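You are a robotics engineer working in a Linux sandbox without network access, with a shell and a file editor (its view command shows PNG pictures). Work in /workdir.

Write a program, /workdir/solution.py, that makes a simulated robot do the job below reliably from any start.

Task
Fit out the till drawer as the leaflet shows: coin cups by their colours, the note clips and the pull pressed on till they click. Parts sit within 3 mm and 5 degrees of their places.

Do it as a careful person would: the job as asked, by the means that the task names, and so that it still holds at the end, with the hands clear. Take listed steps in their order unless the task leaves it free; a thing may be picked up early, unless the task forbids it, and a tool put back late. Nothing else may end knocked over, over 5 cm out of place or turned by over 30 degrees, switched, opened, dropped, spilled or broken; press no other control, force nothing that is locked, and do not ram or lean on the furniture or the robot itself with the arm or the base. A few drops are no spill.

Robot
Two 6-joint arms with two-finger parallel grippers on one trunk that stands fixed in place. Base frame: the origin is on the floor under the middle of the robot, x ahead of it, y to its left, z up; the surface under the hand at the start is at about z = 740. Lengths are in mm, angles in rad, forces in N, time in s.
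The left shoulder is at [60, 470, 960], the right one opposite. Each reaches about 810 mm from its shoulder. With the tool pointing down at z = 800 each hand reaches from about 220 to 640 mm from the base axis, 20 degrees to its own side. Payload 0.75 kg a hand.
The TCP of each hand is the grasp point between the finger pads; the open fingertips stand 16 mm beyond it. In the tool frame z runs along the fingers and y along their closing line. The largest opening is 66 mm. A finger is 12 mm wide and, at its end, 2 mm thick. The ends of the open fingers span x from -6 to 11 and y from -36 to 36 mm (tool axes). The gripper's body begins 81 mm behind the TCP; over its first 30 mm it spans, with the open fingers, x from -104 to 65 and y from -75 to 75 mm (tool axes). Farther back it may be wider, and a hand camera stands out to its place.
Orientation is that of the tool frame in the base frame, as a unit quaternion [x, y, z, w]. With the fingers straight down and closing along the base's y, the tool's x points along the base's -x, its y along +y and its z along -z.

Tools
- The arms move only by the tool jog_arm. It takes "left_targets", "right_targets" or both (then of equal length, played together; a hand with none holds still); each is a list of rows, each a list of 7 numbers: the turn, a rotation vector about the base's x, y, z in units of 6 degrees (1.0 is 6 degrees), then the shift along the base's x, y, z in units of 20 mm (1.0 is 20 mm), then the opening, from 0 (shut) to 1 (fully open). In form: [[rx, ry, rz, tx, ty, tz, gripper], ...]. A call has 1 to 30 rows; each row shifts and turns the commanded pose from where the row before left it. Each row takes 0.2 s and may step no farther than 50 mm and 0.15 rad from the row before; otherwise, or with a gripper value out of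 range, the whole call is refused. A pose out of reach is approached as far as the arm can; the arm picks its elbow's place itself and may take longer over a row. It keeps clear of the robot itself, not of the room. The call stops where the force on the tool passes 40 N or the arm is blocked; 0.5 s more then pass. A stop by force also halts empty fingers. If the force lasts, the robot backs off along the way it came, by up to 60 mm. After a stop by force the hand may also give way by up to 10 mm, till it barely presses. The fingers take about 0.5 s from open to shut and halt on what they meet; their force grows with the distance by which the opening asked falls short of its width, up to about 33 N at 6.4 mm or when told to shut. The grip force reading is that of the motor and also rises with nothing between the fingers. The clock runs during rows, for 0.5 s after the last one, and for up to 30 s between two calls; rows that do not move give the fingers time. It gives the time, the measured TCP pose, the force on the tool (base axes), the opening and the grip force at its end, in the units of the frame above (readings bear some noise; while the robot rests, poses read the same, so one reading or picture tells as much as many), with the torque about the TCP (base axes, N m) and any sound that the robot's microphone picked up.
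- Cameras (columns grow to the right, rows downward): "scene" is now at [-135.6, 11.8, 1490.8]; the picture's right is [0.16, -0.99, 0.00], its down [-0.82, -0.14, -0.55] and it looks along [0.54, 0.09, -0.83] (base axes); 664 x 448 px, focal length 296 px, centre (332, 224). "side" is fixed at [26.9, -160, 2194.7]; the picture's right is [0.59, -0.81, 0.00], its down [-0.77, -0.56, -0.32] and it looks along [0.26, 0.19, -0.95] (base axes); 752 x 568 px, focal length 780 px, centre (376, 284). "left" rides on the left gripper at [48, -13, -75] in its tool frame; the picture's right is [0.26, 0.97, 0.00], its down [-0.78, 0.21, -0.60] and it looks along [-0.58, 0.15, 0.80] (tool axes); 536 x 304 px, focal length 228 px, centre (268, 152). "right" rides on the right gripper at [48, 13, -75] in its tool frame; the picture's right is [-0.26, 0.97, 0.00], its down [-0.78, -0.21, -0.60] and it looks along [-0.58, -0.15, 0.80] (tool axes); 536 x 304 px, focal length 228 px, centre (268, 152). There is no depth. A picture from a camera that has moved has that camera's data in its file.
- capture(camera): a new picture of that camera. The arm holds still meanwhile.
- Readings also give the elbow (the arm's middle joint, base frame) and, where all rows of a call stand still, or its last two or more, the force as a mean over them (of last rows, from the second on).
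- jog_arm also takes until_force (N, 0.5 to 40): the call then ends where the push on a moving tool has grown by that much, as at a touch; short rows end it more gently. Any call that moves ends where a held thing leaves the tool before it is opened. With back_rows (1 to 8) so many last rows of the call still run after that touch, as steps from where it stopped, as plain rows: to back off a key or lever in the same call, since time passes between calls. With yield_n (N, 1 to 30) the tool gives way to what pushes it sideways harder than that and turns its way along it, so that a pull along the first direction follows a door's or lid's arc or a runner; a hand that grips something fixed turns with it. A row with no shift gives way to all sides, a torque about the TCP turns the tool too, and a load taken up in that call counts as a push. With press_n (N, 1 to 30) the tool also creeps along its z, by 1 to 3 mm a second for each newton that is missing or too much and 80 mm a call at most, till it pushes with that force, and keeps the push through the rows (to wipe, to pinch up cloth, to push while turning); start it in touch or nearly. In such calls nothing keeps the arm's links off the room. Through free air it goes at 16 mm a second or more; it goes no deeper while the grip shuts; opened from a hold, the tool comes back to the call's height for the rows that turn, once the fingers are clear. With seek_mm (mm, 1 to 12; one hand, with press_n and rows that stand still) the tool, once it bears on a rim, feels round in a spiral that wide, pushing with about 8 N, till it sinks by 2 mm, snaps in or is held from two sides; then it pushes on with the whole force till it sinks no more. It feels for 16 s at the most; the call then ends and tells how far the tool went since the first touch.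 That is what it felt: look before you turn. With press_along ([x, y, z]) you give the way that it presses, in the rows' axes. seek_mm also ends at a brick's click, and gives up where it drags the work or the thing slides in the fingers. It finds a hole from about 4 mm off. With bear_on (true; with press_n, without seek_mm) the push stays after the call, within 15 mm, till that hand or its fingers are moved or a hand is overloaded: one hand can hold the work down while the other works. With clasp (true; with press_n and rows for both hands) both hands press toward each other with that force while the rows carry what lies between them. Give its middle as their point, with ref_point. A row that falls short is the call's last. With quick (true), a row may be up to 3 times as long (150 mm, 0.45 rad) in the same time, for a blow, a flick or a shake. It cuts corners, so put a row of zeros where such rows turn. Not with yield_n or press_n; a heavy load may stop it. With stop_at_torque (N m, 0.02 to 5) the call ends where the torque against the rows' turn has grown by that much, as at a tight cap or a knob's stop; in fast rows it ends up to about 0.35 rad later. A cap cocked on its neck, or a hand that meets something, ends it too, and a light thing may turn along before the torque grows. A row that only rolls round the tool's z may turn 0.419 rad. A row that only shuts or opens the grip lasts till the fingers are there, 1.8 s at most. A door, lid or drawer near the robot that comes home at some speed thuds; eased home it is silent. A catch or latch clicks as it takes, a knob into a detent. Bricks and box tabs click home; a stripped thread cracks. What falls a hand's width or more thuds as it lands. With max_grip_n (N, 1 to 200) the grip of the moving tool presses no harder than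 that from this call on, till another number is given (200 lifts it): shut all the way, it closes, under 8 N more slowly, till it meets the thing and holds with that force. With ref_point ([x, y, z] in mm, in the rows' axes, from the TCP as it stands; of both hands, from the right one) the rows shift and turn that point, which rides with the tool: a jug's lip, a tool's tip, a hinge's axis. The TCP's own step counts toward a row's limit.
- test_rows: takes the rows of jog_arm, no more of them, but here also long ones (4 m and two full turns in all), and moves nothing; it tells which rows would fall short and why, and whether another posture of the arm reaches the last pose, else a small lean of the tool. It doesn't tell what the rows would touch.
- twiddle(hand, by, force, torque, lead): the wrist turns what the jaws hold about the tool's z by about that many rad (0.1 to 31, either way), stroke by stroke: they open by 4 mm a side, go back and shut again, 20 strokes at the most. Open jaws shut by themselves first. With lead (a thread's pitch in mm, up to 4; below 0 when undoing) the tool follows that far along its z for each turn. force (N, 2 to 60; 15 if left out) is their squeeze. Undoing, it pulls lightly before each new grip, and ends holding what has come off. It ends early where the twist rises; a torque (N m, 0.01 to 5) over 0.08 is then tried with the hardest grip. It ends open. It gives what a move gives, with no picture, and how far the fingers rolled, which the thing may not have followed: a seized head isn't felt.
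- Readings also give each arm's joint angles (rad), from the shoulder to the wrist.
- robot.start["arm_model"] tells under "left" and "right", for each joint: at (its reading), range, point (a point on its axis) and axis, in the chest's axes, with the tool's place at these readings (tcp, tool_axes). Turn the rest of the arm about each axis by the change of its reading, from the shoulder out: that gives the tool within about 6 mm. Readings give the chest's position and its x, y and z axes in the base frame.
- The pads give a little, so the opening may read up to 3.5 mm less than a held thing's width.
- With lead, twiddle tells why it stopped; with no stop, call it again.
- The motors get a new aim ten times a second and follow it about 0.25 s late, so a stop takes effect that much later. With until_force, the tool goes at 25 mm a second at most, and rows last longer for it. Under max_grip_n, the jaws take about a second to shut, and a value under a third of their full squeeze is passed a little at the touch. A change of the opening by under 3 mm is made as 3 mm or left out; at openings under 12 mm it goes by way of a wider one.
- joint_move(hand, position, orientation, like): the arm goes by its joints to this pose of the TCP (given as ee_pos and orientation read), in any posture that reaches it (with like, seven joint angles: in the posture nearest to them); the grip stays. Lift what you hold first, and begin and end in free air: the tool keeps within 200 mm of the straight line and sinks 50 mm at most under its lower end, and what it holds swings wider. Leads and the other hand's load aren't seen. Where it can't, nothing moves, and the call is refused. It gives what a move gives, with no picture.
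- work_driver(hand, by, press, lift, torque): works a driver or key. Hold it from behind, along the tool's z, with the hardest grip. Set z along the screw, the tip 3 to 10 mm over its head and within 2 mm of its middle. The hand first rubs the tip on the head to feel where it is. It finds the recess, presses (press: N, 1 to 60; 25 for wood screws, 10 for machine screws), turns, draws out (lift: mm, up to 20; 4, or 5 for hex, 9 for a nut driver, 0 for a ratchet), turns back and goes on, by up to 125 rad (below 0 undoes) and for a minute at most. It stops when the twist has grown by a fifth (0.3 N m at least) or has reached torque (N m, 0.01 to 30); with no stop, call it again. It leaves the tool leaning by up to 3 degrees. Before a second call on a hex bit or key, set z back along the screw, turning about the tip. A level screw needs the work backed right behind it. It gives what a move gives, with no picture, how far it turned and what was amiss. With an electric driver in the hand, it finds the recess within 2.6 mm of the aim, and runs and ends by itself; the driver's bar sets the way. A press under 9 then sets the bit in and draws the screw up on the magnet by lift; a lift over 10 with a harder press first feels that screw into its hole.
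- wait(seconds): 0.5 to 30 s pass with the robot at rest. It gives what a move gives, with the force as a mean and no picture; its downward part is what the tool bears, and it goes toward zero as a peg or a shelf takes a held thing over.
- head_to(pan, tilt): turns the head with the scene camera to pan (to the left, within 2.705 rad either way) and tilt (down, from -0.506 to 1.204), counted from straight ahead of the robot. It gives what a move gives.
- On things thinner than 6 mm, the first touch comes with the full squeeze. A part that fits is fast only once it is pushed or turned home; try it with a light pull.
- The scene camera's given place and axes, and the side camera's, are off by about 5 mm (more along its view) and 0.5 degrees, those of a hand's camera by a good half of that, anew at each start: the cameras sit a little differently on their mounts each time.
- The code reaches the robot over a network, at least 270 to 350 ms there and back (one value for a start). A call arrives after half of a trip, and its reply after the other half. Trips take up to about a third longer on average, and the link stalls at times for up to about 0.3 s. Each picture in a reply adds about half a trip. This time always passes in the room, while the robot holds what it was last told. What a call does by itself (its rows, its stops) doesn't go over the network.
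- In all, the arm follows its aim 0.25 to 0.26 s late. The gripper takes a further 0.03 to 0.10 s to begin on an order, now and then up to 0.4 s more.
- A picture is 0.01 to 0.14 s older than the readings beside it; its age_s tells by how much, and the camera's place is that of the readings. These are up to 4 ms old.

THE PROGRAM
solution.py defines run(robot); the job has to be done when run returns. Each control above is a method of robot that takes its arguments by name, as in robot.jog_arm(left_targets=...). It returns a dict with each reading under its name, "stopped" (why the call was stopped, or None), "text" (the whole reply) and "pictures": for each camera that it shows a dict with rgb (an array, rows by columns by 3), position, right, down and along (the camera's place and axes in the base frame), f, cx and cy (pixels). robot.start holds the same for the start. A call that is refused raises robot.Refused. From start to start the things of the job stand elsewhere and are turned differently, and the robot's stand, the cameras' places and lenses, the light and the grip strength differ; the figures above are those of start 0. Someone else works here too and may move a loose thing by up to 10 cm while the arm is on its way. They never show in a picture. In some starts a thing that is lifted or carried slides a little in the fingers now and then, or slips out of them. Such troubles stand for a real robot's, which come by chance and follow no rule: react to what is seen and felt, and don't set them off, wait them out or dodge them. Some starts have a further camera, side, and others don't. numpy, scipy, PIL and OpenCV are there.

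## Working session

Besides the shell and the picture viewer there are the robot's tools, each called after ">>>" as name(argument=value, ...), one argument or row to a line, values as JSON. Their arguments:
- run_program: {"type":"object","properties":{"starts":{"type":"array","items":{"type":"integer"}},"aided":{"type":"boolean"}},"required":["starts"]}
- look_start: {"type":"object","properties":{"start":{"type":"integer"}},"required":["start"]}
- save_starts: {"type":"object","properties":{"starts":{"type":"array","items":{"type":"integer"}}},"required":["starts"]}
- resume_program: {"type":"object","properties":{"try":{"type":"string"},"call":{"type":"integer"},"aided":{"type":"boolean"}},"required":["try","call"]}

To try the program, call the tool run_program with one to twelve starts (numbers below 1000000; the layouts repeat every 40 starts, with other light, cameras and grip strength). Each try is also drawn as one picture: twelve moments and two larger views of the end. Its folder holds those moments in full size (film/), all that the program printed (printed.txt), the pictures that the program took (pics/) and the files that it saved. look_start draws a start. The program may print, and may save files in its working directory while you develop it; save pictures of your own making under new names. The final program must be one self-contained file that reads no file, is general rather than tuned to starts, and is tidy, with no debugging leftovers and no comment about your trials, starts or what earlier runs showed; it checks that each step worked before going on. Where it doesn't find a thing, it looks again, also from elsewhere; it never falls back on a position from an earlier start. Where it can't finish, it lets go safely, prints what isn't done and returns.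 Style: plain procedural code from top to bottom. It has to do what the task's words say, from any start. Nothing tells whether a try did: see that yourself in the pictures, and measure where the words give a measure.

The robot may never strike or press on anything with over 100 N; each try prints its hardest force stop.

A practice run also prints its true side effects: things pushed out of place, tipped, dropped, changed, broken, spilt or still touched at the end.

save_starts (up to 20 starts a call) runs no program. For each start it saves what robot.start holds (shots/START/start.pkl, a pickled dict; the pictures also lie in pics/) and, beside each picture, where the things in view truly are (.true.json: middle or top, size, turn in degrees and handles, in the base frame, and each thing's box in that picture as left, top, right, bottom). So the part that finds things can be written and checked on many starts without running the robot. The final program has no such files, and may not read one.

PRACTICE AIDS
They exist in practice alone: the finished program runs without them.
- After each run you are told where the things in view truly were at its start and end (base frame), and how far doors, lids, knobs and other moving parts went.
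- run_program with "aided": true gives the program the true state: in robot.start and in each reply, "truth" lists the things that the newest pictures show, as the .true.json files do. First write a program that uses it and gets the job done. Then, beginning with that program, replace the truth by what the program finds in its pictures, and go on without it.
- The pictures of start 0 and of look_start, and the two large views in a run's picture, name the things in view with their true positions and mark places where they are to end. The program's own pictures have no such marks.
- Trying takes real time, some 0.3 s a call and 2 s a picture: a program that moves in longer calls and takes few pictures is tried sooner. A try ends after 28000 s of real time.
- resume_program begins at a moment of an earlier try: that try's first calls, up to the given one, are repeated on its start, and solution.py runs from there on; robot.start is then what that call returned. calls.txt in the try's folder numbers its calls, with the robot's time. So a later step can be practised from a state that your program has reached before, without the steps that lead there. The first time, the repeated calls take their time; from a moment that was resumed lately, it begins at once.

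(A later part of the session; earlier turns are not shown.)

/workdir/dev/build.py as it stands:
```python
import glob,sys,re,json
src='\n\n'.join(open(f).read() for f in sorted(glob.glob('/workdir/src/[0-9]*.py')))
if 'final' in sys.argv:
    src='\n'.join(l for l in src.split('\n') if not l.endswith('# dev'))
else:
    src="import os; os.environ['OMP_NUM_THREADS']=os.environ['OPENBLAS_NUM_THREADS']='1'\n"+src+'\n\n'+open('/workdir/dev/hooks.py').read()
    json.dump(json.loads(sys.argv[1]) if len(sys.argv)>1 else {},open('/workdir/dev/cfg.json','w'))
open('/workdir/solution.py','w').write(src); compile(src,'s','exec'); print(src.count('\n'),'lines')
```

```bash
cd /workdir && cat src/16_job.py && python3 dev/build.py '{"limit":500,"farclip":1}' && cat dev/hooks.py | head -120
```

```text
# ---------------------------------------------------------------- the job

def set_up(robot):
    vars(world).update(robot=robot, clicks=0, begun=False, overhang=0, unsought=False, last_trouble=None)
    world.upper_arm = solid([block(-30, 85, -35, 35, -20, 330)], 'black', 14)
    world.forearm = solid([block(-30, 30, -35, 35, -30, 320)], 'black', 10)
    world.arms = [add_arm('left', 1, robot.start), add_arm('right', -1, robot.start)]
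    world.box_room = solid([block(-175, 175, -170, 140, 0, 60)], 'birch', 40)
    world.under_leaflet = solid([prism([(-20, -30), (165, -30), (165, 254)], X, -213, 213)], 'white', 40)
    add_node('platform', None, np.eye(4), spread_of(0, 0), solid([block(-300, PLATFORM, -650, 650, 700, PLATFORM_TOP)], 'black', 40))
    world.kinds = make_kinds()
    world.places = list_places()
    world.box, *world.fixtures = (add_thing(world.kinds[name]) for name in ('box', 'leaflet', 'rail', 'rack'))
    world.parts = [add_thing(place.kind) for place in world.places]
    for name in {part.name for part in world.parts}:
        study(world.kinds[name])
    for arm in world.arms:
        joint_move(arm, parking(arm))
        arm.parked = True
    robot.head_to(pan=.05, tilt=.93)
    world.scene = add_node('scene', None, np.eye(4), spread_of((5, 5, 8), .5))
    world.scene.M = camera_frame(snap(world.scene))
    world.first_cov, world.first_frames = world.cov.copy(), [node.M for node in world.nodes]


def forget_all():
    """Goes back to what was known before the first look."""
    world.cov = world.first_cov.copy()
    for node, M in zip(world.nodes, world.first_frames):
        node.M = M
    for arm in world.arms:
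        arm.offset, arm.slack = np.zeros((2, 6))
        imagine(arm)


def calibrate():
    """Learns the errors of joints and cameras from looks at the box. That holds only if the box has stood still meanwhile."""
    box, scene = world.box, world.scene
    first_view = inv(pose(scene)) @ pose(box)
    for arm in world.arms:
        look(arm.camera)
        for distance in (280, 240, 200, 180, 180, 180):
            go_and_see(pose(box)[:3, 3] + [*rng.normal(size=2) * 30, 25], [box], [arm], distance, distance / 5)
            look(arm.camera, box)
        dev_note('offsets', arm.name, arm.offset / DEG, np.sqrt(np.diag(world.cov)[arm.slot]) / DEG)  # dev
        park(arm)
        snap(scene)
        fit = match(scene, box, pose(scene) @ first_view, box.kind.leeway / 4)
        dev_fit(scene, box, fit, 'still')  # dev
        if quality(fit) < box.kind.fair or np.abs(apply(frame_of(fit.twist), RIM) - RIM).max() > 2.5:
            raise Trouble('the box has been moved')


def survey():
    """Finds the things."""
    for arm in world.arms:
        park(arm)
    forget_all()
    snap(world.scene)
    outline_table(world.scene)
    detect(world.scene, [world.box, *world.fixtures])
    detect(world.scene, [part for part in world.parts if part.kind.plain])
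    if world.box.M is None:
        raise Trouble('the box was not found')
    calibrate()
    for fixture in world.fixtures[1:]:
        if known(fixture):
            explore(pose(fixture)[:3, 3])
    take_stock()
    world.begun, world.overhang = True, 60
    dev_survey()  # dev
    return True


def recover():
    """Gets the hands up and away from whatever they were at."""
    for arm in world.arms:
        if arm.M[Z, Z] < -.4 and arm.M[Z, 3] < TABLE + 100:
            if not arm.held and arm.opening < arm.width:
                set_fingers(arm, arm.width + 10)
            lift(arm, TABLE + 125 - arm.M[Z, 3])


def try_to(step, *details):
    """Takes a step and gives its outcome. Whatever goes wrong in it, it says so and gets the hands clear."""
    for action in (lambda: step(*details), recover, recover):
        try:
            return action()
        except Exception as trouble:
            if not isinstance(trouble, Trouble): dev_note('CRASH', traceback.format_exc())  # dev
            complain(trouble)


def fetch(place, whim):
    """Takes up a loose part that suits the place, once the box is in reach and clear of strays. Gives the arm that holds it, or None."""
    parts = strays() or [part for part in loose_parts() if part.kind is place.kind]
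    if not parts:
        world.unsought = True
        raise Trouble('no %s is to be found' % place.kind.name)
    for part in parts:
        if lies_in(part, place) and not (place.kind.snaps and place.refits):
            return expect_in(place, part, 2)
        if part.misses > 2:
            return make_room(part, world.places[place.number:])
        if part.kind is not place.kind:
            return move_aside(part, [(world.box_room, pose(world.box))])
    onward, awkward = onward_costs(place), reach_costs(pose(world.box)[None], place, 0)[0] > 5
    if not strays() and (onward.min() == np.inf or awkward and place.box_tries <= whim):
        bring_box(world.places[place.number:])
        place.box_tries += 1
        return None
    part, arm, index, extra = best_pick(parts, onward, whim)
    if not take(part, arm, index, extra):
        return None
    if astray(part, place) < 8 and height(part, place) < place.kind.entry + 2 and not draw_out(arm, place):
        return leave_in(arm, place)
    take_up(arm)
    return arm


def advance(place, whim):
    """Does the next thing that brings a part nearer to the place. True once the part is home."""
    find_lost()
    if place.part is None:
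        arm = next((arm for arm in world.arms if arm.held), None) or fetch(place, whim)
        if arm is None or next_place() is not place:
            return False
        part = arm.held
        if part.kind is not place.kind or strays():
            return put_away(arm)
        costs = direct_costs(arm, place)
        dev_note('direct', costs)  # dev
        if change_grip(arm, place, costs.min() - 2):
            return False
        if costs.min() == np.inf:
            return put_away(arm)
        seat(arm, place, place.kind.alike[costs.argmin()])
    return place.part is not None and finish(place)


def next_place():
    return next((place for place in world.places if not place.done), None)


def work_on(place):
    if place.tries == 0:
        place.clicks = world.clicks
    place.done = try_to(advance, place, place.tries // 5)
    place.tries += 1


def rest_arms():
    if known(world.box):
        empty_hands()
    for arm in world.arms:
        park(arm)
    return True


def do_job():
    if not any(try_to(survey) for _ in range(5)):
        return
    any(try_to(bring_box, world.places) is not None for _ in range(3))
    while (place := next_place()) and place.tries < 35:
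        work_on(place)
    if known(world.box) and over_table(apply(pose(world.box), RIM)).min() < -15:
        any(try_to(bring_box, []) is not None for _ in range(3))


def run(robot):
    set_up(robot)
    do_job()
    any(try_to(rest_arms) for _ in range(3))
    left_over = [place.kind.name for place in world.places if not place.done]
    print('Not done: ' + ', '.join(left_over) if left_over else 'The till drawer is fitted out.')
3025 lines
# ---- dev hooks (not in the final program)
import os, pickle, time, sys, glob, json, traceback
np.set_printoptions(precision=2, suppress=True, linewidth=170)
class DevStop(BaseException): pass
DEV = Record(begun=0., calls=0, t=0., out=None, pics=[], jogs=[], last=None, truth=None, n=0, t0=time.time())
def dev_note(*a):
    if DEV.out is None: DEV.out = open('trace.txt', 'w')
    print('%d %.0f' % (DEV.calls, DEV.t), *[round(float(x), 2) if isinstance(x, (float, np.floating)) else x for x in a], file=DEV.out, flush=True)
def dev_robot(robot):
    def wrap(name):
        def call(**kw):
            r = getattr(robot, name)(**kw); DEV.calls += 1; DEV.t = r.get('time_s', DEV.t); DEV.last = r
            odd = {k: v for k, v in r.items() if v is not None and k not in robot.start and k not in ("truth", "taken", "pictures") and v != "" and 'joints allow' not in k and 'mean' not in k and 'so far' not in k}
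            if 'click' in r['text'] or 'sound' in r['text']: dev_note('SOUND', [l for l in r['text'].split('\n') if 'click' in l or 'sound' in l])
            if odd or r.get('stopped'): dev_note('  reply', name, r.get('stopped'), odd)
            if DEV.t - DEV.begun > CFG.get('limit', 500): dev_note('LIMIT'); raise DevStop()
            return r
        return call
    return Record(start=robot.start, Refused=robot.Refused, **{n: wrap(n) for n in ('jog_arm', 'capture', 'joint_move', 'head_to', 'wait')})
def dev_reply(arm, rows, reply): pass
def dev_jog(arm, touching):
    r = DEV.last
    with open('jogs.pkl', 'ab') as f: pickle.dump(dict(call=DEV.calls, side=arm.side, aim=arm.aim, want=arm.want, q=arm.q, way=arm.way, sag=arm.sag, touching=touching, synced=arm.synced, held=arm.held and arm.held.name, F=np.r_[r[arm.name + '_wrist_force'], r[arm.name + '_wrist_torque']]), f)
def dev_snap(camera, reply):
    DEV.n += 1; DEV.shot = reply['pictures'][camera.name]; DEV.truth = reply.get('truth'); os.makedirs('v', exist_ok=True)
    cv2.imwrite('v/%d.png' % DEV.calls, np.asarray(DEV.shot['rgb'])[..., 2::-1]); DEV.piccall = DEV.calls
def dev_done(camera):
    with open('views.pkl', 'ab') as f:
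        pickle.dump(dict(call=DEV.piccall, cam=camera.name, C=pose(camera), f=DEV.shot['f'], cx=DEV.shot['cx'], cy=DEV.shot['cy'], truth=DEV.truth,
                         bodies=[(n.name + ('%d' % (n.M[1, 3] > 0 or n is n.parent.fingers[1]) if 'finger' in n.name else ''), pose(n)) for n in world.nodes if n.shape is not None and known(n)]), f)
def dev_fit(camera, thing, f, tag=''):
    if f is not None: dev_note('    fit', camera.name[0], thing.name, tag, 'n%d s%.2f w%.2f u%.0f' % (f.count, f.score, f.weakest, f.surprise), 'd%.1f' % norm(f.twist[:3]), '' if quality(f) > thing.kind.fair else 'BAD')
def dev_truth(tag):
    if not DEV.truth: return
    for t in DEV.truth:
        c = [n for n in [world.box] + world.parts if known(n) and n.name.split()[-1] == t['name'].split()[-1]]
        if not c: continue
        d = [apply(pose(n), np.array([0, 0, 27.]) if n is world.box else np.zeros(3)) - t['centre'] for n in c]; k = np.argmin(norm(d, axis=1))
        if c[k] is world.box or c[k].parent is not None or in_box(pose(c[k])[:3, 3]): dev_note('    truth', tag, t['name'], d[k].round(1), t['yaw'], t['tilt'])
CFG = json.load(open('/workdir/dev/cfg.json'))
def dev_step(k):
    steps = CFG.get('steps')
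    if steps is not None and k not in steps and k >= 0: return False
    dev_note('STEP', k, world.places[k].kind.name, 'cpu %.0f' % time.process_time(), 'real %.0f' % (time.time() - DEV.t0))
    robot, world.robot = world.robot, None; DEV.begun = DEV.t
    for n in world.nodes:
        if hasattr(n, 'pic'): n.pic = Record(f=n.pic.f, size=n.pic.size, centre=n.pic.centre)
    with open('ck_%d.pkl' % DEV.calls, 'wb') as f: pickle.dump((DEV.calls, DEV.t, world), f)
    open('ck_%d_%.1f.t' % (DEV.calls, DEV.t), 'w'); world.robot = robot
    return True
def dev_resume(robot):
    if robot.start['time_s'] < 1: return False
    src = CFG['resume']
    DEV.calls, DEV.t, w = pickle.load(open('/workdir/runs/%s/ck_%d.pkl' % tuple(src), 'rb'))
    vars(world).update(vars(w)); world.robot = robot; DEV.begun = DEV.t
    exec(CFG.get('exec', ''))
    if CFG.get("rekind"):
        for old, new in zip(world.places, list_places()): vars(old).update({**vars(new), "part": old.part, "done": old.done, "mate": new.mate and world.places[old.number - 1]})
        for name, kind in make_kinds().items(): vars(world.kinds[name]).update(vars(kind))
        for n in [world.box] + world.parts: n.shape = n.kind.shape; n.inspected = False
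        for name in {part.name for part in world.parts}: study(world.kinds[name])
    return True
def dev_survey():
    for arm in world.arms: park(arm)
    snap(world.scene); dev_done(world.scene); out = []
    for t in DEV.truth or []:
        c = [n for n in [world.box] + world.parts if known(n) and n.name.split()[-1] == t['name'].split()[-1] and ('divider' not in n.name or n.name == t['name'])]
        if not c: out.append(t['name'] + ' MISSING'); continue
        d = [apply(pose(n), n.shape.middle) - t['centre'] for n in c]; k = np.argmin(norm(d, axis=1))
        out.append('%s%s %.0f' % (t['name'].split()[-1][0], '' if certainty(c[k]) > 3 else '?', norm(d[k])))
    print('SURVEY t=%.0f' % DEV.t, ' '.join(out), 'unknown:', [n.name for n in world.fixtures + world.parts if not known(n)])
real_travel = travel; DEV.dropped = set()
def travel(arm, M):
    if arm.held and id(arm.held) not in DEV.dropped and np.random.random() < CFG.get('drop', 0) * (1 + 5 * (arm.held.name == 'pull')) and arm.synced:
        DEV.dropped.add(id(arm.held))
        path = paced(arm.side, route(arm, backward(arm.side, M)), 32)
        jog(arm, path[:np.random.randint(1, min(len(path), CFG.get('far', 99)) + 1)]); part = arm.held
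        dev_note('MARK', 'DROP', pose(part)[:3, 3].round())
        lose(part); set_fingers(arm, 66); send(standing(arm, 3))
        raise Trouble('a part slipped out of the fingers')
    real_travel(arm, M)
real_insert = insert
def insert(arm, place, again):
    if id(arm.held) not in DEV.dropped and np.random.random() < CFG.get('over', 0) * (1 if place.mate else .4 if place.wall.any() else .15):
        part = arm.held; DEV.dropped.add(id(part))
        slide(arm, shift(*np.random.normal(size=2) * 4, np.random.uniform(0, 10)) @ arm.M)
        dev_note('MARK', 'DROP', miss(part, place).mean(0).round())
        lose(part); set_fingers(arm, 66); send(standing(arm, 3))
        raise Trouble('a part slipped out of the fingers')
    return real_insert(arm, place, again)
real_press = press
def press(arm, way, force, reach):
    place = next_place()
    if CFG.get('soft') and place and (place.number == 14 and arm.held and place.refits == 0 or place.number == 16 and place.refits == 0):
        force = min(force, 2)
    real_press(arm, way, force, reach)
def dev_far(times):
    kind = world.kinds['note clip']; onward = np.tile(kind.rest_costs.min(0), (2, 1))
    def step():
        find_lost()
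        part = max((p for p in loose_parts() if p.kind is kind), key=lambda p: norm(pose(p)[:2, 3] - [60, 470]) * (pose(p)[Z, 3] < 762)); M = pose(part)
        tag = '(%.0f,%.0f,%.0f)' % (M[0, 3], M[1, 3], np.arctan2(-M[1, 1], -M[0, 1]) / DEG)
        if part.misses > 2:
            times.append('N' + tag); return make_room(part, world.places[14:])
        _, arm, index, extra = best_pick([part], onward)
        if take(part, arm, index, extra):
            take_up(arm); times.append('TAKEN%s %.0f' % (tag, DEV.t)); return True
    any(try_to(step) for _ in range(12))
def dev_state():
    return ' '.join('%d%s' % (p.number, '' if p.done else '!') for p in world.places if p.number in CFG.get('steps', range(19)))
def run(robot):
    global print
    robot = dev_robot(robot); say = print; times = []
    print = lambda *a, **k: say(*a, **k) if 'file' in k or 'SURVEY' in str(a[0]) else None
    try:
        if not dev_resume(robot):
            set_up(robot)
            if not any(try_to(survey) for _ in range(5)): return
            dev_step(-2)
            if CFG.get('farclip'): return dev_far(times)
```

>>> run_program(
  starts=[633,673,713,753,793,833,388,428,273,313],
  aided=true,
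)

```text
start 633: the program ran to its end; ended at 264 s after 121 calls; force stops 0; side effects: till clip0 is still touched; picture: runs/062_start633/film.png
truly, at the start (base frame, mm): till drawer box middle [613.0, -66.0, 767.0], turned 102.0 degrees; long divider middle [539.0, -322.0, 757.0], turned 0.0 degrees; long divider middle [539.0, -360.0, 757.0], turned 0.0 degrees; short divider middle [548.0, -398.0, 757.0], turned 0.0 degrees; short divider middle [539.0, -436.0, 757.0], turned 0.0 degrees; short divider middle [539.0, -474.0, 757.0], turned 0.0 degrees; oak front middle [539.0, -279.0, 767.0], turned -180.0 degrees; coin cup middle [528.0, 287.0, 760.0], turned 122.0 degrees; coin cup middle [427.0, 381.0, 760.0], turned 91.0 degrees; coin cup middle [502.0, 151.0, 760.0], turned -94.0 degrees; coin cup middle [399.0, 192.0, 760.0], turned -78.0 degrees; coin cup middle [513.0, 421.0, 760.0], turned 139.0 degrees; coin cup middle [397.0, 288.0, 760.0], turned -58.0 degrees; coin cup middle [405.0, 16.0, 760.0], turned 116.0 degrees; coin cup middle [394.0, 134.0, 760.0], turned -105.0 degrees; brass pull middle [421.0, -71.0, 748.0], turned -99.0 degrees
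truly, at the end (base frame, mm): till drawer box middle [579.0, -55.0, 767.0], turned 101.0 degrees; long divider middle [539.0, -322.0, 757.0], turned 0.0 degrees; long divider middle [539.0, -360.0, 757.0], turned 0.0 degrees; short divider middle [548.0, -398.0, 757.0], turned 0.0 degrees; short divider middle [539.0, -436.0, 757.0], turned 0.0 degrees; short divider middle [539.0, -474.0, 757.0], turned 0.0 degrees; oak front middle [539.0, -279.0, 767.0], turned -180.0 degrees; coin cup middle [528.0, 287.0, 760.0], turned 122.0 degrees; coin cup middle [427.0, 381.0, 760.0], turned 91.0 degrees; coin cup middle [502.0, 151.0, 760.0], turned -94.0 degrees; coin cup middle [399.0, 192.0, 760.0], turned -78.0 degrees; coin cup middle [513.0, 421.0, 760.0], turned 139.0 degrees; coin cup middle [397.0, 288.0, 760.0], turned -58.0 degrees; coin cup middle [405.0, 16.0, 760.0], turned 116.0 degrees; coin cup middle [394.0, 134.0, 760.0], turned -105.0 degrees; brass pull middle [421.0, -71.0, 748.0], turned -99.0 degrees
SURVEY t=217 b 6 d 4 d 4 d? 5 d 4 d? 4 f 5 c 8 c 8 c 7 c 7 c 9 c 7 c 5 c 7 p 6 unknown: []
N(735,209,27) TAKEN(645,337,62) 264

start 673: the program ran to its end; ended at 219 s after 97 calls; force stops 0; side effects: till clip0 is still touched; picture: runs/062_start673/film.png
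truly, at the start (base frame, mm): till drawer box middle [613.0, -66.0, 767.0], turned 102.0 degrees; long divider middle [539.0, -322.0, 757.0], turned 0.0 degrees; long divider middle [539.0, -360.0, 757.0], turned 0.0 degrees; short divider middle [548.0, -398.0, 757.0], turned 0.0 degrees; short divider middle [539.0, -436.0, 757.0], turned 0.0 degrees; short divider middle [539.0, -474.0, 757.0], turned 0.0 degrees; oak front middle [539.0, -279.0, 767.0], turned -180.0 degrees; coin cup middle [528.0, 287.0, 760.0], turned 122.0 degrees; coin cup middle [427.0, 381.0, 760.0], turned 91.0 degrees; coin cup middle [502.0, 151.0, 760.0], turned -94.0 degrees; coin cup middle [399.0, 192.0, 760.0], turned -78.0 degrees; coin cup middle [513.0, 421.0, 760.0], turned 139.0 degrees; coin cup middle [397.0, 288.0, 760.0], turned -58.0 degrees; coin cup middle [405.0, 16.0, 760.0], turned 116.0 degrees; coin cup middle [394.0, 134.0, 760.0], turned -105.0 degrees; brass pull middle [421.0, -71.0, 748.0], turned -99.0 degrees
truly, at the end (base frame, mm): till drawer box middle [613.0, -66.0, 767.0], turned 102.0 degrees; long divider middle [539.0, -322.0, 757.0], turned 0.0 degrees; long divider middle [539.0, -360.0, 757.0], turned 0.0 degrees; short divider middle [548.0, -398.0, 757.0], turned 0.0 degrees; short divider middle [539.0, -436.0, 757.0], turned 0.0 degrees; short divider middle [539.0, -474.0, 757.0], turned 0.0 degrees; oak front middle [539.0, -279.0, 767.0], turned -180.0 degrees; coin cup middle [528.0, 287.0, 760.0], turned 122.0 degrees; coin cup middle [427.0, 381.0, 760.0], turned 91.0 degrees; coin cup middle [502.0, 151.0, 760.0], turned -94.0 degrees; coin cup middle [399.0, 192.0, 760.0], turned -78.0 degrees; coin cup middle [513.0, 421.0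, 760.0], turned 139.0 degrees; coin cup middle [397.0, 288.0, 760.0], turned -58.0 degrees; coin cup middle [405.0, 16.0, 760.0], turned 116.0 degrees; coin cup middle [394.0, 134.0, 760.0], turned -105.0 degrees; brass pull middle [421.0, -71.0, 748.0], turned -99.0 degrees
SURVEY t=166 b 8 d 6 d 6 d? 7 d? 7 d? 7 f 6 c 8 c 8 c 7 c 7 c 9 c 8 c 6 c 8 p 7 unknown: []
N(734,214,27) TAKEN(645,341,62) 218

start 713: the program ran to its end; ended at 205 s after 96 calls; force stops 0; side effects: till clip0 is still touched; picture: runs/062_start713/film.png
truly, at the start (base frame, mm): till drawer box middle [613.0, -66.0, 767.0], turned 102.0 degrees; long divider middle [539.0, -322.0, 757.0], turned 0.0 degrees; long divider middle [539.0, -360.0, 757.0], turned 0.0 degrees; short divider middle [548.0, -398.0, 757.0], turned 0.0 degrees; short divider middle [539.0, -436.0, 757.0], turned 0.0 degrees; short divider middle [539.0, -474.0, 757.0], turned 0.0 degrees; oak front middle [539.0, -279.0, 767.0], turned -180.0 degrees; coin cup middle [528.0, 287.0, 760.0], turned 122.0 degrees; coin cup middle [427.0, 381.0, 760.0], turned 91.0 degrees; coin cup middle [502.0, 151.0, 760.0], turned -94.0 degrees; coin cup middle [399.0, 192.0, 760.0], turned -78.0 degrees; coin cup middle [513.0, 421.0, 760.0], turned 139.0 degrees; coin cup middle [397.0, 288.0, 760.0], turned -58.0 degrees; coin cup middle [405.0, 16.0, 760.0], turned 116.0 degrees; coin cup middle [394.0, 134.0, 760.0], turned -105.0 degrees; brass pull middle [421.0, -71.0, 748.0], turned -99.0 degrees
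truly, at the end (base frame, mm): till drawer box middle [613.0, -66.0, 767.0], turned 102.0 degrees; long divider middle [539.0, -322.0, 757.0], turned 0.0 degrees; long divider middle [539.0, -360.0, 757.0], turned 0.0 degrees; short divider middle [548.0, -398.0, 757.0], turned 0.0 degrees; short divider middle [539.0, -436.0, 757.0], turned 0.0 degrees; short divider middle [539.0, -474.0, 757.0], turned 0.0 degrees; oak front middle [539.0, -279.0, 767.0], turned -180.0 degrees; coin cup middle [528.0, 287.0, 760.0], turned 122.0 degrees; coin cup middle [427.0, 381.0, 760.0], turned 91.0 degrees; coin cup middle [502.0, 151.0, 760.0], turned -94.0 degrees; coin cup middle [399.0, 192.0, 760.0], turned -78.0 degrees; coin cup middle [513.0, 421.0, 760.0], turned 139.0 degrees; coin cup middle [397.0, 288.0, 760.0], turned -58.0 degrees; coin cup middle [405.0, 16.0, 760.0], turned 116.0 degrees; coin cup middle [394.0, 134.0, 760.0], turned -105.0 degrees; brass pull middle [421.0, -71.0, 748.0], turned -99.0 degrees
SURVEY t=157 b 5 d 2 d 2 d? 2 d? 2 d? 1 f 2 c 7 c 7 c 5 c 6 c 8 c 6 c 4 c 6 p 4 unknown: []
N(733,210,27) TAKEN(644,338,62) 205

start 753: the program ran to its end; ended at 201 s after 91 calls; force stops 0; side effects: till clip2 is still touched; picture: runs/062_start753/film.png
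truly, at the start (base frame, mm): till drawer box middle [613.0, -66.0, 767.0], turned 102.0 degrees; long divider middle [539.0, -322.0, 757.0], turned 0.0 degrees; long divider middle [539.0, -360.0, 757.0], turned 0.0 degrees; short divider middle [548.0, -398.0, 757.0], turned 0.0 degrees; short divider middle [539.0, -436.0, 757.0], turned 0.0 degrees; short divider middle [539.0, -474.0, 757.0], turned 0.0 degrees; oak front middle [539.0, -279.0, 767.0], turned -180.0 degrees; coin cup middle [528.0, 287.0, 760.0], turned 122.0 degrees; coin cup middle [427.0, 381.0, 760.0], turned 91.0 degrees; coin cup middle [502.0, 151.0, 760.0], turned -94.0 degrees; coin cup middle [399.0, 192.0, 760.0], turned -78.0 degrees; coin cup middle [513.0, 421.0, 760.0], turned 139.0 degrees; coin cup middle [397.0, 288.0, 760.0], turned -58.0 degrees; coin cup middle [405.0, 16.0, 760.0], turned 116.0 degrees; coin cup middle [394.0, 134.0, 760.0], turned -105.0 degrees; brass pull middle [421.0, -71.0, 748.0], turned -99.0 degrees
truly, at the end (base frame, mm): till drawer box middle [613.0, -66.0, 767.0], turned 102.0 degrees; long divider middle [539.0, -322.0, 757.0], turned 0.0 degrees; long divider middle [539.0, -360.0, 757.0], turned 0.0 degrees; short divider middle [548.0, -398.0, 757.0], turned 0.0 degrees; short divider middle [539.0, -436.0, 757.0], turned 0.0 degrees; short divider middle [539.0, -474.0, 757.0], turned 0.0 degrees; oak front middle [539.0, -279.0, 767.0], turned -180.0 degrees; coin cup middle [528.0, 287.0, 760.0], turned 122.0 degrees; coin cup middle [427.0, 381.0, 760.0], turned 91.0 degrees; coin cup middle [502.0, 151.0, 760.0], turned -94.0 degrees; coin cup middle [399.0, 192.0, 760.0], turned -78.0 degrees; coin cup middle [513.0, 421.0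, 760.0], turned 139.0 degrees; coin cup middle [397.0, 288.0, 760.0], turned -58.0 degrees; coin cup middle [405.0, 16.0, 760.0], turned 116.0 degrees; coin cup middle [394.0, 134.0, 760.0], turned -105.0 degrees; brass pull middle [421.0, -71.0, 748.0], turned -99.0 degrees
SURVEY t=150 b 6 d 4 d 5 d? 5 d 4 d 4 f 4 c 8 c 8 c 6 c 7 c 8 c 7 c 6 c 7 p 6 unknown: []
N(734,211,28) TAKEN(662,479,147) 201

start 793: the program ran to its end; ended at 269 s after 118 calls; force stops 0; side effects: till clip0 is still touched; picture: runs/062_start793/film.png
truly, at the start (base frame, mm): till drawer box middle [613.0, -66.0, 767.0], turned 102.0 degrees; long divider middle [539.0, -322.0, 757.0], turned 0.0 degrees; long divider middle [539.0, -360.0, 757.0], turned 0.0 degrees; short divider middle [548.0, -398.0, 757.0], turned 0.0 degrees; short divider middle [539.0, -436.0, 757.0], turned 0.0 degrees; short divider middle [539.0, -474.0, 757.0], turned 0.0 degrees; oak front middle [539.0, -279.0, 767.0], turned -180.0 degrees; coin cup middle [528.0, 287.0, 760.0], turned 122.0 degrees; coin cup middle [427.0, 381.0, 760.0], turned 91.0 degrees; coin cup middle [502.0, 151.0, 760.0], turned -94.0 degrees; coin cup middle [399.0, 192.0, 760.0], turned -78.0 degrees; coin cup middle [513.0, 421.0, 760.0], turned 139.0 degrees; coin cup middle [397.0, 288.0, 760.0], turned -58.0 degrees; coin cup middle [405.0, 16.0, 760.0], turned 116.0 degrees; coin cup middle [394.0, 134.0, 760.0], turned -105.0 degrees; brass pull middle [421.0, -71.0, 748.0], turned -99.0 degrees
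truly, at the end (base frame, mm): till drawer box middle [613.0, -66.0, 767.0], turned 102.0 degrees; long divider middle [539.0, -322.0, 757.0], turned 0.0 degrees; long divider middle [539.0, -360.0, 757.0], turned 0.0 degrees; short divider middle [548.0, -398.0, 757.0], turned 0.0 degrees; short divider middle [539.0, -436.0, 757.0], turned 0.0 degrees; short divider middle [539.0, -474.0, 757.0], turned 0.0 degrees; oak front middle [539.0, -279.0, 767.0], turned -180.0 degrees; coin cup middle [528.0, 287.0, 760.0], turned 122.0 degrees; coin cup middle [427.0, 381.0, 760.0], turned 91.0 degrees; coin cup middle [502.0, 151.0, 760.0], turned -94.0 degrees; coin cup middle [399.0, 192.0, 760.0], turned -78.0 degrees; coin cup middle [513.0, 421.0, 760.0], turned 139.0 degrees; coin cup middle [397.0, 288.0, 760.0], turned -58.0 degrees; coin cup middle [405.0, 16.0, 760.0], turned 116.0 degrees; coin cup middle [394.0, 134.0, 760.0], turned -105.0 degrees; brass pull middle [421.0, -71.0, 748.0], turned -99.0 degrees
SURVEY t=191 b 6 d 3 d 3 d? 4 d 3 d 3 f 3 c 8 c 7 c 6 c 6 c 8 c 7 c 5 c 6 p 5 unknown: []
N(733,209,27) TAKEN(644,336,62) 269

start 833: the program ran to its end; ended at 227 s after 97 calls; force stops 0; side effects: till clip0 is still touched; picture: runs/062_start833/film.png
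truly, at the start (base frame, mm): till drawer box middle [613.0, -66.0, 767.0], turned 102.0 degrees; long divider middle [539.0, -322.0, 757.0], turned 0.0 degrees; long divider middle [539.0, -360.0, 757.0], turned 0.0 degrees; short divider middle [548.0, -398.0, 757.0], turned 0.0 degrees; short divider middle [539.0, -436.0, 757.0], turned 0.0 degrees; short divider middle [539.0, -474.0, 757.0], turned 0.0 degrees; oak front middle [539.0, -279.0, 767.0], turned -180.0 degrees; coin cup middle [528.0, 287.0, 760.0], turned 122.0 degrees; coin cup middle [427.0, 381.0, 760.0], turned 91.0 degrees; coin cup middle [502.0, 151.0, 760.0], turned -94.0 degrees; coin cup middle [399.0, 192.0, 760.0], turned -78.0 degrees; coin cup middle [513.0, 421.0, 760.0], turned 139.0 degrees; coin cup middle [397.0, 288.0, 760.0], turned -58.0 degrees; coin cup middle [405.0, 16.0, 760.0], turned 116.0 degrees; coin cup middle [394.0, 134.0, 760.0], turned -105.0 degrees; brass pull middle [421.0, -71.0, 748.0], turned -99.0 degrees
truly, at the end (base frame, mm): till drawer box middle [613.0, -66.0, 767.0], turned 102.0 degrees; long divider middle [539.0, -322.0, 757.0], turned 0.0 degrees; long divider middle [539.0, -360.0, 757.0], turned 0.0 degrees; short divider middle [548.0, -398.0, 757.0], turned 0.0 degrees; short divider middle [539.0, -436.0, 757.0], turned 0.0 degrees; short divider middle [539.0, -474.0, 757.0], turned 0.0 degrees; oak front middle [539.0, -279.0, 767.0], turned -180.0 degrees; coin cup middle [528.0, 287.0, 760.0], turned 122.0 degrees; coin cup middle [427.0, 381.0, 760.0], turned 91.0 degrees; coin cup middle [502.0, 151.0, 760.0], turned -94.0 degrees; coin cup middle [399.0, 192.0, 760.0], turned -78.0 degrees; coin cup middle [513.0, 421.0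, 760.0], turned 139.0 degrees; coin cup middle [397.0, 288.0, 760.0], turned -58.0 degrees; coin cup middle [405.0, 16.0, 760.0], turned 116.0 degrees; coin cup middle [394.0, 134.0, 760.0], turned -105.0 degrees; brass pull middle [421.0, -71.0, 748.0], turned -99.0 degrees
SURVEY t=175 b 6 d 3 d 4 d? 3 d 3 d? 3 f 3 c 8 c 7 c 6 c 6 c 8 c 7 c 5 c 6 p 5 unknown: []
N(734,210,27) TAKEN(644,337,62) 227

start 388: the program ran to its end; ended at 231 s after 99 calls; force stops 0; side effects: till clip0 is still touched; picture: runs/062_start388/film.png
truly, at the start (base frame, mm): till drawer box middle [490.0, -132.0, 767.0], turned -97.0 degrees; long divider middle [428.0, -358.0, 757.0], turned -2.0 degrees; long divider middle [427.0, -396.0, 757.0], turned -2.0 degrees; short divider middle [425.0, -434.0, 757.0], turned -2.0 degrees; short divider middle [424.0, -472.0, 757.0], turned -2.0 degrees; short divider middle [422.0, -510.0, 757.0], turned -2.0 degrees; oak front middle [430.0, -315.0, 767.0], turned 178.0 degrees; coin cup middle [406.0, 259.0, 760.0], turned -99.0 degrees; coin cup middle [374.0, 345.0, 760.0], turned 68.0 degrees; coin cup middle [413.0, 124.0, 760.0], turned -130.0 degrees; coin cup middle [348.0, 190.0, 760.0], turned -85.0 degrees; coin cup middle [419.0, 432.0, 760.0], turned 12.0 degrees; coin cup middle [296.0, 253.0, 760.0], turned -86.0 degrees; coin cup middle [309.0, 103.0, 760.0], turned -99.0 degrees; coin cup middle [504.0, 173.0, 760.0], turned 81.0 degrees; brass pull middle [303.0, 12.0, 748.0], turned -74.0 degrees
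truly, at the end (base frame, mm): till drawer box middle [490.0, -132.0, 767.0], turned -97.0 degrees; long divider middle [428.0, -358.0, 757.0], turned -2.0 degrees; long divider middle [427.0, -396.0, 757.0], turned -2.0 degrees; short divider middle [425.0, -434.0, 757.0], turned -2.0 degrees; short divider middle [424.0, -472.0, 757.0], turned -2.0 degrees; short divider middle [422.0, -510.0, 757.0], turned -2.0 degrees; oak front middle [430.0, -315.0, 767.0], turned 178.0 degrees; coin cup middle [406.0, 259.0, 760.0], turned -99.0 degrees; coin cup middle [374.0, 345.0, 760.0], turned 68.0 degrees; coin cup middle [413.0, 124.0, 760.0], turned -130.0 degrees; coin cup middle [348.0, 190.0, 760.0], turned -85.0 degrees; coin cup middle [419.0, 432.0, 760.0], turned 12.0 degrees; coin cup middle [296.0, 253.0, 760.0], turned -86.0 degrees; coin cup middle [309.0, 103.0, 760.0], turned -99.0 degrees; coin cup middle [504.0, 173.0, 760.0], turned 81.0 degrees; brass pull middle [303.0, 12.0, 748.0], turned -74.0 degrees
SURVEY t=170 b 4 d 5 d 6 d 6 d 6 d? 7 f 5 c 4 c 4 c 4 c 4 c 5 c 3 c 3 c 4 p 3 unknown: []
N(625,144,45) TAKEN(678,351,82) 231

start 428: the program ran to its end; ended at 190 s after 90 calls; force stops 0; side effects: till clip0 is still touched; picture: runs/062_start428/film.png
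truly, at the start (base frame, mm): till drawer box middle [490.0, -132.0, 767.0], turned -97.0 degrees; long divider middle [428.0, -358.0, 757.0], turned -2.0 degrees; long divider middle [427.0, -396.0, 757.0], turned -2.0 degrees; short divider middle [425.0, -434.0, 757.0], turned -2.0 degrees; short divider middle [424.0, -472.0, 757.0], turned -2.0 degrees; short divider middle [422.0, -510.0, 757.0], turned -2.0 degrees; oak front middle [430.0, -315.0, 767.0], turned 178.0 degrees; coin cup middle [406.0, 259.0, 760.0], turned -99.0 degrees; coin cup middle [374.0, 345.0, 760.0], turned 68.0 degrees; coin cup middle [413.0, 124.0, 760.0], turned -130.0 degrees; coin cup middle [348.0, 190.0, 760.0], turned -85.0 degrees; coin cup middle [419.0, 432.0, 760.0], turned 12.0 degrees; coin cup middle [296.0, 253.0, 760.0], turned -86.0 degrees; coin cup middle [309.0, 103.0, 760.0], turned -99.0 degrees; coin cup middle [504.0, 173.0, 760.0], turned 81.0 degrees; brass pull middle [303.0, 12.0, 748.0], turned -74.0 degrees
truly, at the end (base frame, mm): till drawer box middle [490.0, -132.0, 767.0], turned -97.0 degrees; long divider middle [428.0, -358.0, 757.0], turned -2.0 degrees; long divider middle [427.0, -396.0, 757.0], turned -2.0 degrees; short divider middle [425.0, -434.0, 757.0], turned -2.0 degrees; short divider middle [424.0, -472.0, 757.0], turned -2.0 degrees; short divider middle [422.0, -510.0, 757.0], turned -2.0 degrees; oak front middle [430.0, -315.0, 767.0], turned 178.0 degrees; coin cup middle [406.0, 259.0, 760.0], turned -99.0 degrees; coin cup middle [374.0, 345.0, 760.0], turned 68.0 degrees; coin cup middle [413.0, 124.0, 760.0], turned -130.0 degrees; coin cup middle [348.0, 190.0, 760.0], turned -85.0 degrees; coin cup middle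 [419.0, 432.0, 760.0], turned 12.0 degrees; coin cup middle [296.0, 253.0, 760.0], turned -86.0 degrees; coin cup middle [346.0, 58.0, 760.0], turned -101.0 degrees; coin cup middle [504.0, 173.0, 760.0], turned 81.0 degrees; brass pull middle [303.0, 12.0, 748.0], turned -74.0 degrees
SURVEY t=129 b 3 d 4 d 4 d? 5 d? 5 d? 5 f 3 c 3 c 4 c 3 c 3 c 5 c 3 c 58 c 3 p 3 unknown: []
N(624,143,45) TAKEN(679,349,81) 190

start 273: the program ran to its end; ended at 281 s after 120 calls; force stops 0; side effects: till clip0 is still touched; picture: runs/062_start273/film.png
truly, at the start (base frame, mm): till drawer box middle [613.0, -66.0, 767.0], turned 102.0 degrees; long divider middle [539.0, -322.0, 757.0], turned 0.0 degrees; long divider middle [539.0, -360.0, 757.0], turned 0.0 degrees; short divider middle [548.0, -398.0, 757.0], turned 0.0 degrees; short divider middle [539.0, -436.0, 757.0], turned 0.0 degrees; short divider middle [539.0, -474.0, 757.0], turned 0.0 degrees; oak front middle [539.0, -279.0, 767.0], turned -180.0 degrees; coin cup middle [528.0, 287.0, 760.0], turned 122.0 degrees; coin cup middle [427.0, 381.0, 760.0], turned 91.0 degrees; coin cup middle [502.0, 151.0, 760.0], turned -94.0 degrees; coin cup middle [399.0, 192.0, 760.0], turned -78.0 degrees; coin cup middle [513.0, 421.0, 760.0], turned 139.0 degrees; coin cup middle [397.0, 288.0, 760.0], turned -58.0 degrees; coin cup middle [405.0, 16.0, 760.0], turned 116.0 degrees; coin cup middle [394.0, 134.0, 760.0], turned -105.0 degrees; brass pull middle [421.0, -71.0, 748.0], turned -99.0 degrees
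truly, at the end (base frame, mm): till drawer box middle [644.0, -63.0, 767.0], turned 102.0 degrees; long divider middle [539.0, -322.0, 757.0], turned 0.0 degrees; long divider middle [539.0, -360.0, 757.0], turned 0.0 degrees; short divider middle [548.0, -398.0, 757.0], turned 0.0 degrees; short divider middle [539.0, -436.0, 757.0], turned 0.0 degrees; short divider middle [539.0, -474.0, 757.0], turned 0.0 degrees; oak front middle [539.0, -279.0, 767.0], turned -180.0 degrees; coin cup middle [528.0, 287.0, 760.0], turned 122.0 degrees; coin cup middle [427.0, 381.0, 760.0], turned 91.0 degrees; coin cup middle [502.0, 151.0, 760.0], turned -94.0 degrees; coin cup middle [399.0, 192.0, 760.0], turned -78.0 degrees; coin cup middle [513.0, 421.0, 760.0], turned 139.0 degrees; coin cup middle [397.0, 288.0, 760.0], turned -58.0 degrees; coin cup middle [405.0, 16.0, 760.0], turned 116.0 degrees; coin cup middle [394.0, 134.0, 760.0], turned -105.0 degrees; brass pull middle [421.0, -71.0, 748.0], turned -99.0 degrees
SURVEY t=230 b 5 d 3 d 3 d? 3 d 2 d 3 f 3 c 8 c 7 c 6 c 6 c 8 c 7 c 5 c 6 p 4 unknown: []
N(733,209,27) TAKEN(644,336,62) 281

start 313: the program ran to its end; ended at 223 s after 95 calls; force stops 0; side effects: till clip0 is still touched; picture: runs/062_start313/film.png
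truly, at the start (base frame, mm): till drawer box middle [613.0, -66.0, 767.0], turned 102.0 degrees; long divider middle [539.0, -322.0, 757.0], turned 0.0 degrees; long divider middle [539.0, -360.0, 757.0], turned 0.0 degrees; short divider middle [548.0, -398.0, 757.0], turned 0.0 degrees; short divider middle [539.0, -436.0, 757.0], turned 0.0 degrees; short divider middle [539.0, -474.0, 757.0], turned 0.0 degrees; oak front middle [539.0, -279.0, 767.0], turned -180.0 degrees; coin cup middle [528.0, 287.0, 760.0], turned 122.0 degrees; coin cup middle [427.0, 381.0, 760.0], turned 91.0 degrees; coin cup middle [502.0, 151.0, 760.0], turned -94.0 degrees; coin cup middle [399.0, 192.0, 760.0], turned -78.0 degrees; coin cup middle [513.0, 421.0, 760.0], turned 139.0 degrees; coin cup middle [397.0, 288.0, 760.0], turned -58.0 degrees; coin cup middle [405.0, 16.0, 760.0], turned 116.0 degrees; coin cup middle [394.0, 134.0, 760.0], turned -105.0 degrees; brass pull middle [421.0, -71.0, 748.0], turned -99.0 degrees
truly, at the end (base frame, mm): till drawer box middle [613.0, -66.0, 767.0], turned 102.0 degrees; long divider middle [539.0, -322.0, 757.0], turned 0.0 degrees; long divider middle [539.0, -360.0, 757.0], turned 0.0 degrees; short divider middle [548.0, -398.0, 757.0], turned 0.0 degrees; short divider middle [539.0, -436.0, 757.0], turned 0.0 degrees; short divider middle [539.0, -474.0, 757.0], turned 0.0 degrees; oak front middle [539.0, -279.0, 767.0], turned -180.0 degrees; coin cup middle [528.0, 287.0, 760.0], turned 122.0 degrees; coin cup middle [427.0, 381.0, 760.0], turned 91.0 degrees; coin cup middle [502.0, 151.0, 760.0], turned -94.0 degrees; coin cup middle [399.0, 192.0, 760.0], turned -78.0 degrees; coin cup middle [513.0, 421.0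, 760.0], turned 139.0 degrees; coin cup middle [397.0, 288.0, 760.0], turned -58.0 degrees; coin cup middle [405.0, 16.0, 760.0], turned 116.0 degrees; coin cup middle [394.0, 134.0, 760.0], turned -105.0 degrees; brass pull middle [421.0, -71.0, 748.0], turned -99.0 degrees
SURVEY t=173 b 6 d 4 d 4 d? 4 d 4 d 4 f 4 c 8 c 7 c 6 c 6 c 8 c 7 c 5 c 6 p 5 unknown: []
N(734,210,27) TAKEN(644,337,62) 223
```

```bash
cd /workdir && cp dev/final_v1.py solution.py && for d in runs/062_*; do echo == $d; grep -E "ASKEW|NUDGE|nudge grip|CRASH|TROUBLE|closed" $d/trace.txt | cut -c1-170; done; tail -40 runs/062_start753/trace.txt | cut -c1-160
```

```text
== runs/062_start273
21 57 TROUBLE the box has been moved
94 230 TROUBLE no way to take a note clip and get it to its place
96 235 MARK ASKEW 18.56 36.4 [ 0.01 -0.   -6.96]
103 251 nudge grip 17.5
104 252 closed left note clip 16.4 15.7
119 279 closed left note clip 16.4 15.5
== runs/062_start313
69 173 TROUBLE no way to take a note clip and get it to its place
71 178 MARK ASKEW 17.94 36.4 [-0.02 -0.   -2.64]
78 196 nudge grip 16.4
79 197 closed left note clip 16.4 15.7
94 221 closed left note clip 16.4 15.5
== runs/062_start388
72 170 TROUBLE no way to take a note clip and get it to its place
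74 174 MARK ASKEW 10.81 26.4 [-0.02  0.   -6.72]
81 195 nudge grip 17.9
82 196 closed left note clip 16.4 16.4
98 229 closed left note clip 16.4 15.6
== runs/062_start428
63 129 TROUBLE no way to take a note clip and get it to its place
65 133 MARK ASKEW 10.1 26.4 [-0.01  0.   -7.98]
72 152 nudge grip 17.2
73 154 closed left note clip 16.4 16.2
89 188 closed left note clip 16.4 15.5
== runs/062_start633
35 84 TROUBLE the box has been moved
95 217 TROUBLE no way to take a note clip and get it to its place
97 221 MARK ASKEW 16.89 36.4 [-0.04 -0.   -3.85]
104 237 nudge grip 16.3
105 238 closed left note clip 16.4 15.4
120 262 closed left note clip 16.4 15.4
== runs/062_start673
70 166 TROUBLE no way to take a note clip and get it to its place
72 171 MARK ASKEW 16.23 36.4 [ 0.01 -0.   -2.88]
79 185 nudge grip 17.7
80 187 closed left note clip 16.4 16.2
96 216 closed left note clip 16.4 15.5
== runs/062_start713
70 157 TROUBLE no way to take a note clip and get it to its place
72 161 MARK ASKEW 16.91 36.4 [-0.03 -0.   -4.06]
79 178 nudge grip 16.2
80 179 closed left note clip 16.4 15.5
95 203 closed left note clip 16.4 15.4
== runs/062_start753
65 150 TROUBLE no way to take a note clip and get it to its place
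67 155 MARK ASKEW 17.29 46.4 [ 0.   -0.   -3.91]
74 171 nudge grip 17.2
75 173 closed left note clip 16.4 15.5
90 199 closed left note clip 2.7 1.7
== runs/062_start793
75 191 TROUBLE no way to take a note clip and get it to its place
77 196 MARK ASKEW 15.82 46.4 [-0.03  0.   -2.72]
84 212 nudge grip 17.3
85 213 closed left note clip 16.4 15.4
101 241 TROUBLE the fingers met something on the way to the note clip
109 256 TROUBLE the fingers met something on the way to the note clip
117 267 closed left note clip 16.4 15.4
== runs/062_start833
71 175 TROUBLE no way to take a note clip and get it to its place
73 179 MARK ASKEW 16.4 46.4 [-0.04 -0.   -3.44]
80 196 nudge grip 17.4
81 197 closed left note clip 16.4 16.4
96 224 closed left note clip 16.4 15.6
54 122   way round grey cup [21.4] [21.4]
54 122   detect grey cup 0.7 [401. 134. 760.] True
57 131     fit r grey cup  n103 s0.71 w0.66 u3 d1.1 
57 131   confirmed grey cup 0.67
59 137     fit s box  n157 s0.79 w0.78 u0 d0.1 
59 137   finds scene {}
61 142     fit l box  n307 s0.78 w0.73 u16 d4.0 
61 142     fit l rack  n31 s0.79 w0.75 u1 d0.4 
61 142     fit l long divider  n82 s0.71 w0.67 u5 d1.7 
61 142   way round long divider [7.6] [17.2]
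61 142     fit l front  n73 s0.85 w0.84 u0 d0.3 
61 142   way round front [6.] [7.8]
61 142     fit l red cup  n110 s0.76 w0.72 u1 d0.4 
61 142     fit l note clip  n23 s0.71 w0.67 u3 d0.5 
61 142     fit l pull  n161 s0.71 w0.67 u6 d1.3 
61 142   finds left {}
61 142   finds left {'grey cup': [0.73, 0.73, 0.72, 0.72]}
61 142     fit l grey cup  n145 s0.75 w0.73 u0 d0.3 
61 142   way round grey cup [28.3] [28.3]
61 142   detect grey cup 0.73 [411.  15. 760.] True
63 146     fit l box  n269 s0.79 w0.75 u0 d0.5 
63 146     fit l grey cup  n155 s0.68 w0.61 u1 d0.3 
63 146   confirmed grey cup 0.64
65 150 STEP -2 note clip cpu 19 real 198
65 150 pick cost inf ['note clip', 'left'] [np.int64(0), 1]
65 150 TROUBLE no way to take a note clip and get it to its place
67 155     fit l note clip  n130 s0.74 w0.70 u2 d1.0 
67 155 MARK ASKEW 17.29 46.4 [ 0.   -0.   -3.91]
69 159     fit l note clip  n115 s0.82 w0.79 u6 d1.3 
74 171 nudge grip 17.2
75 173 closed left note clip 16.4 15.5
77 175     fit l note clip  n104 s0.69 w0.62 u4 d8.8 
79 180     fit l note clip  n108 s0.64 w0.49 u7 d3.9 
79 180     fit l note clip again n107 s0.67 w0.53 u3 d4.1 
83 188 pick cost 2.0 ['note clip', 'left'] [np.int64(328), 13]
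85 192     fit l note clip  n169 s0.66 w0.52 u4 d5.9 
87 194     fit l note clip  n110 s0.55 w0.36 u2 d0.9 
87 194     fit l note clip again n110 s0.55 w0.35 u1 d1.0 
87 194     fit l note clip again n109 s0.56 w0.36 u0 d1.2 
90 199 closed left note clip 2.7 1.7
```

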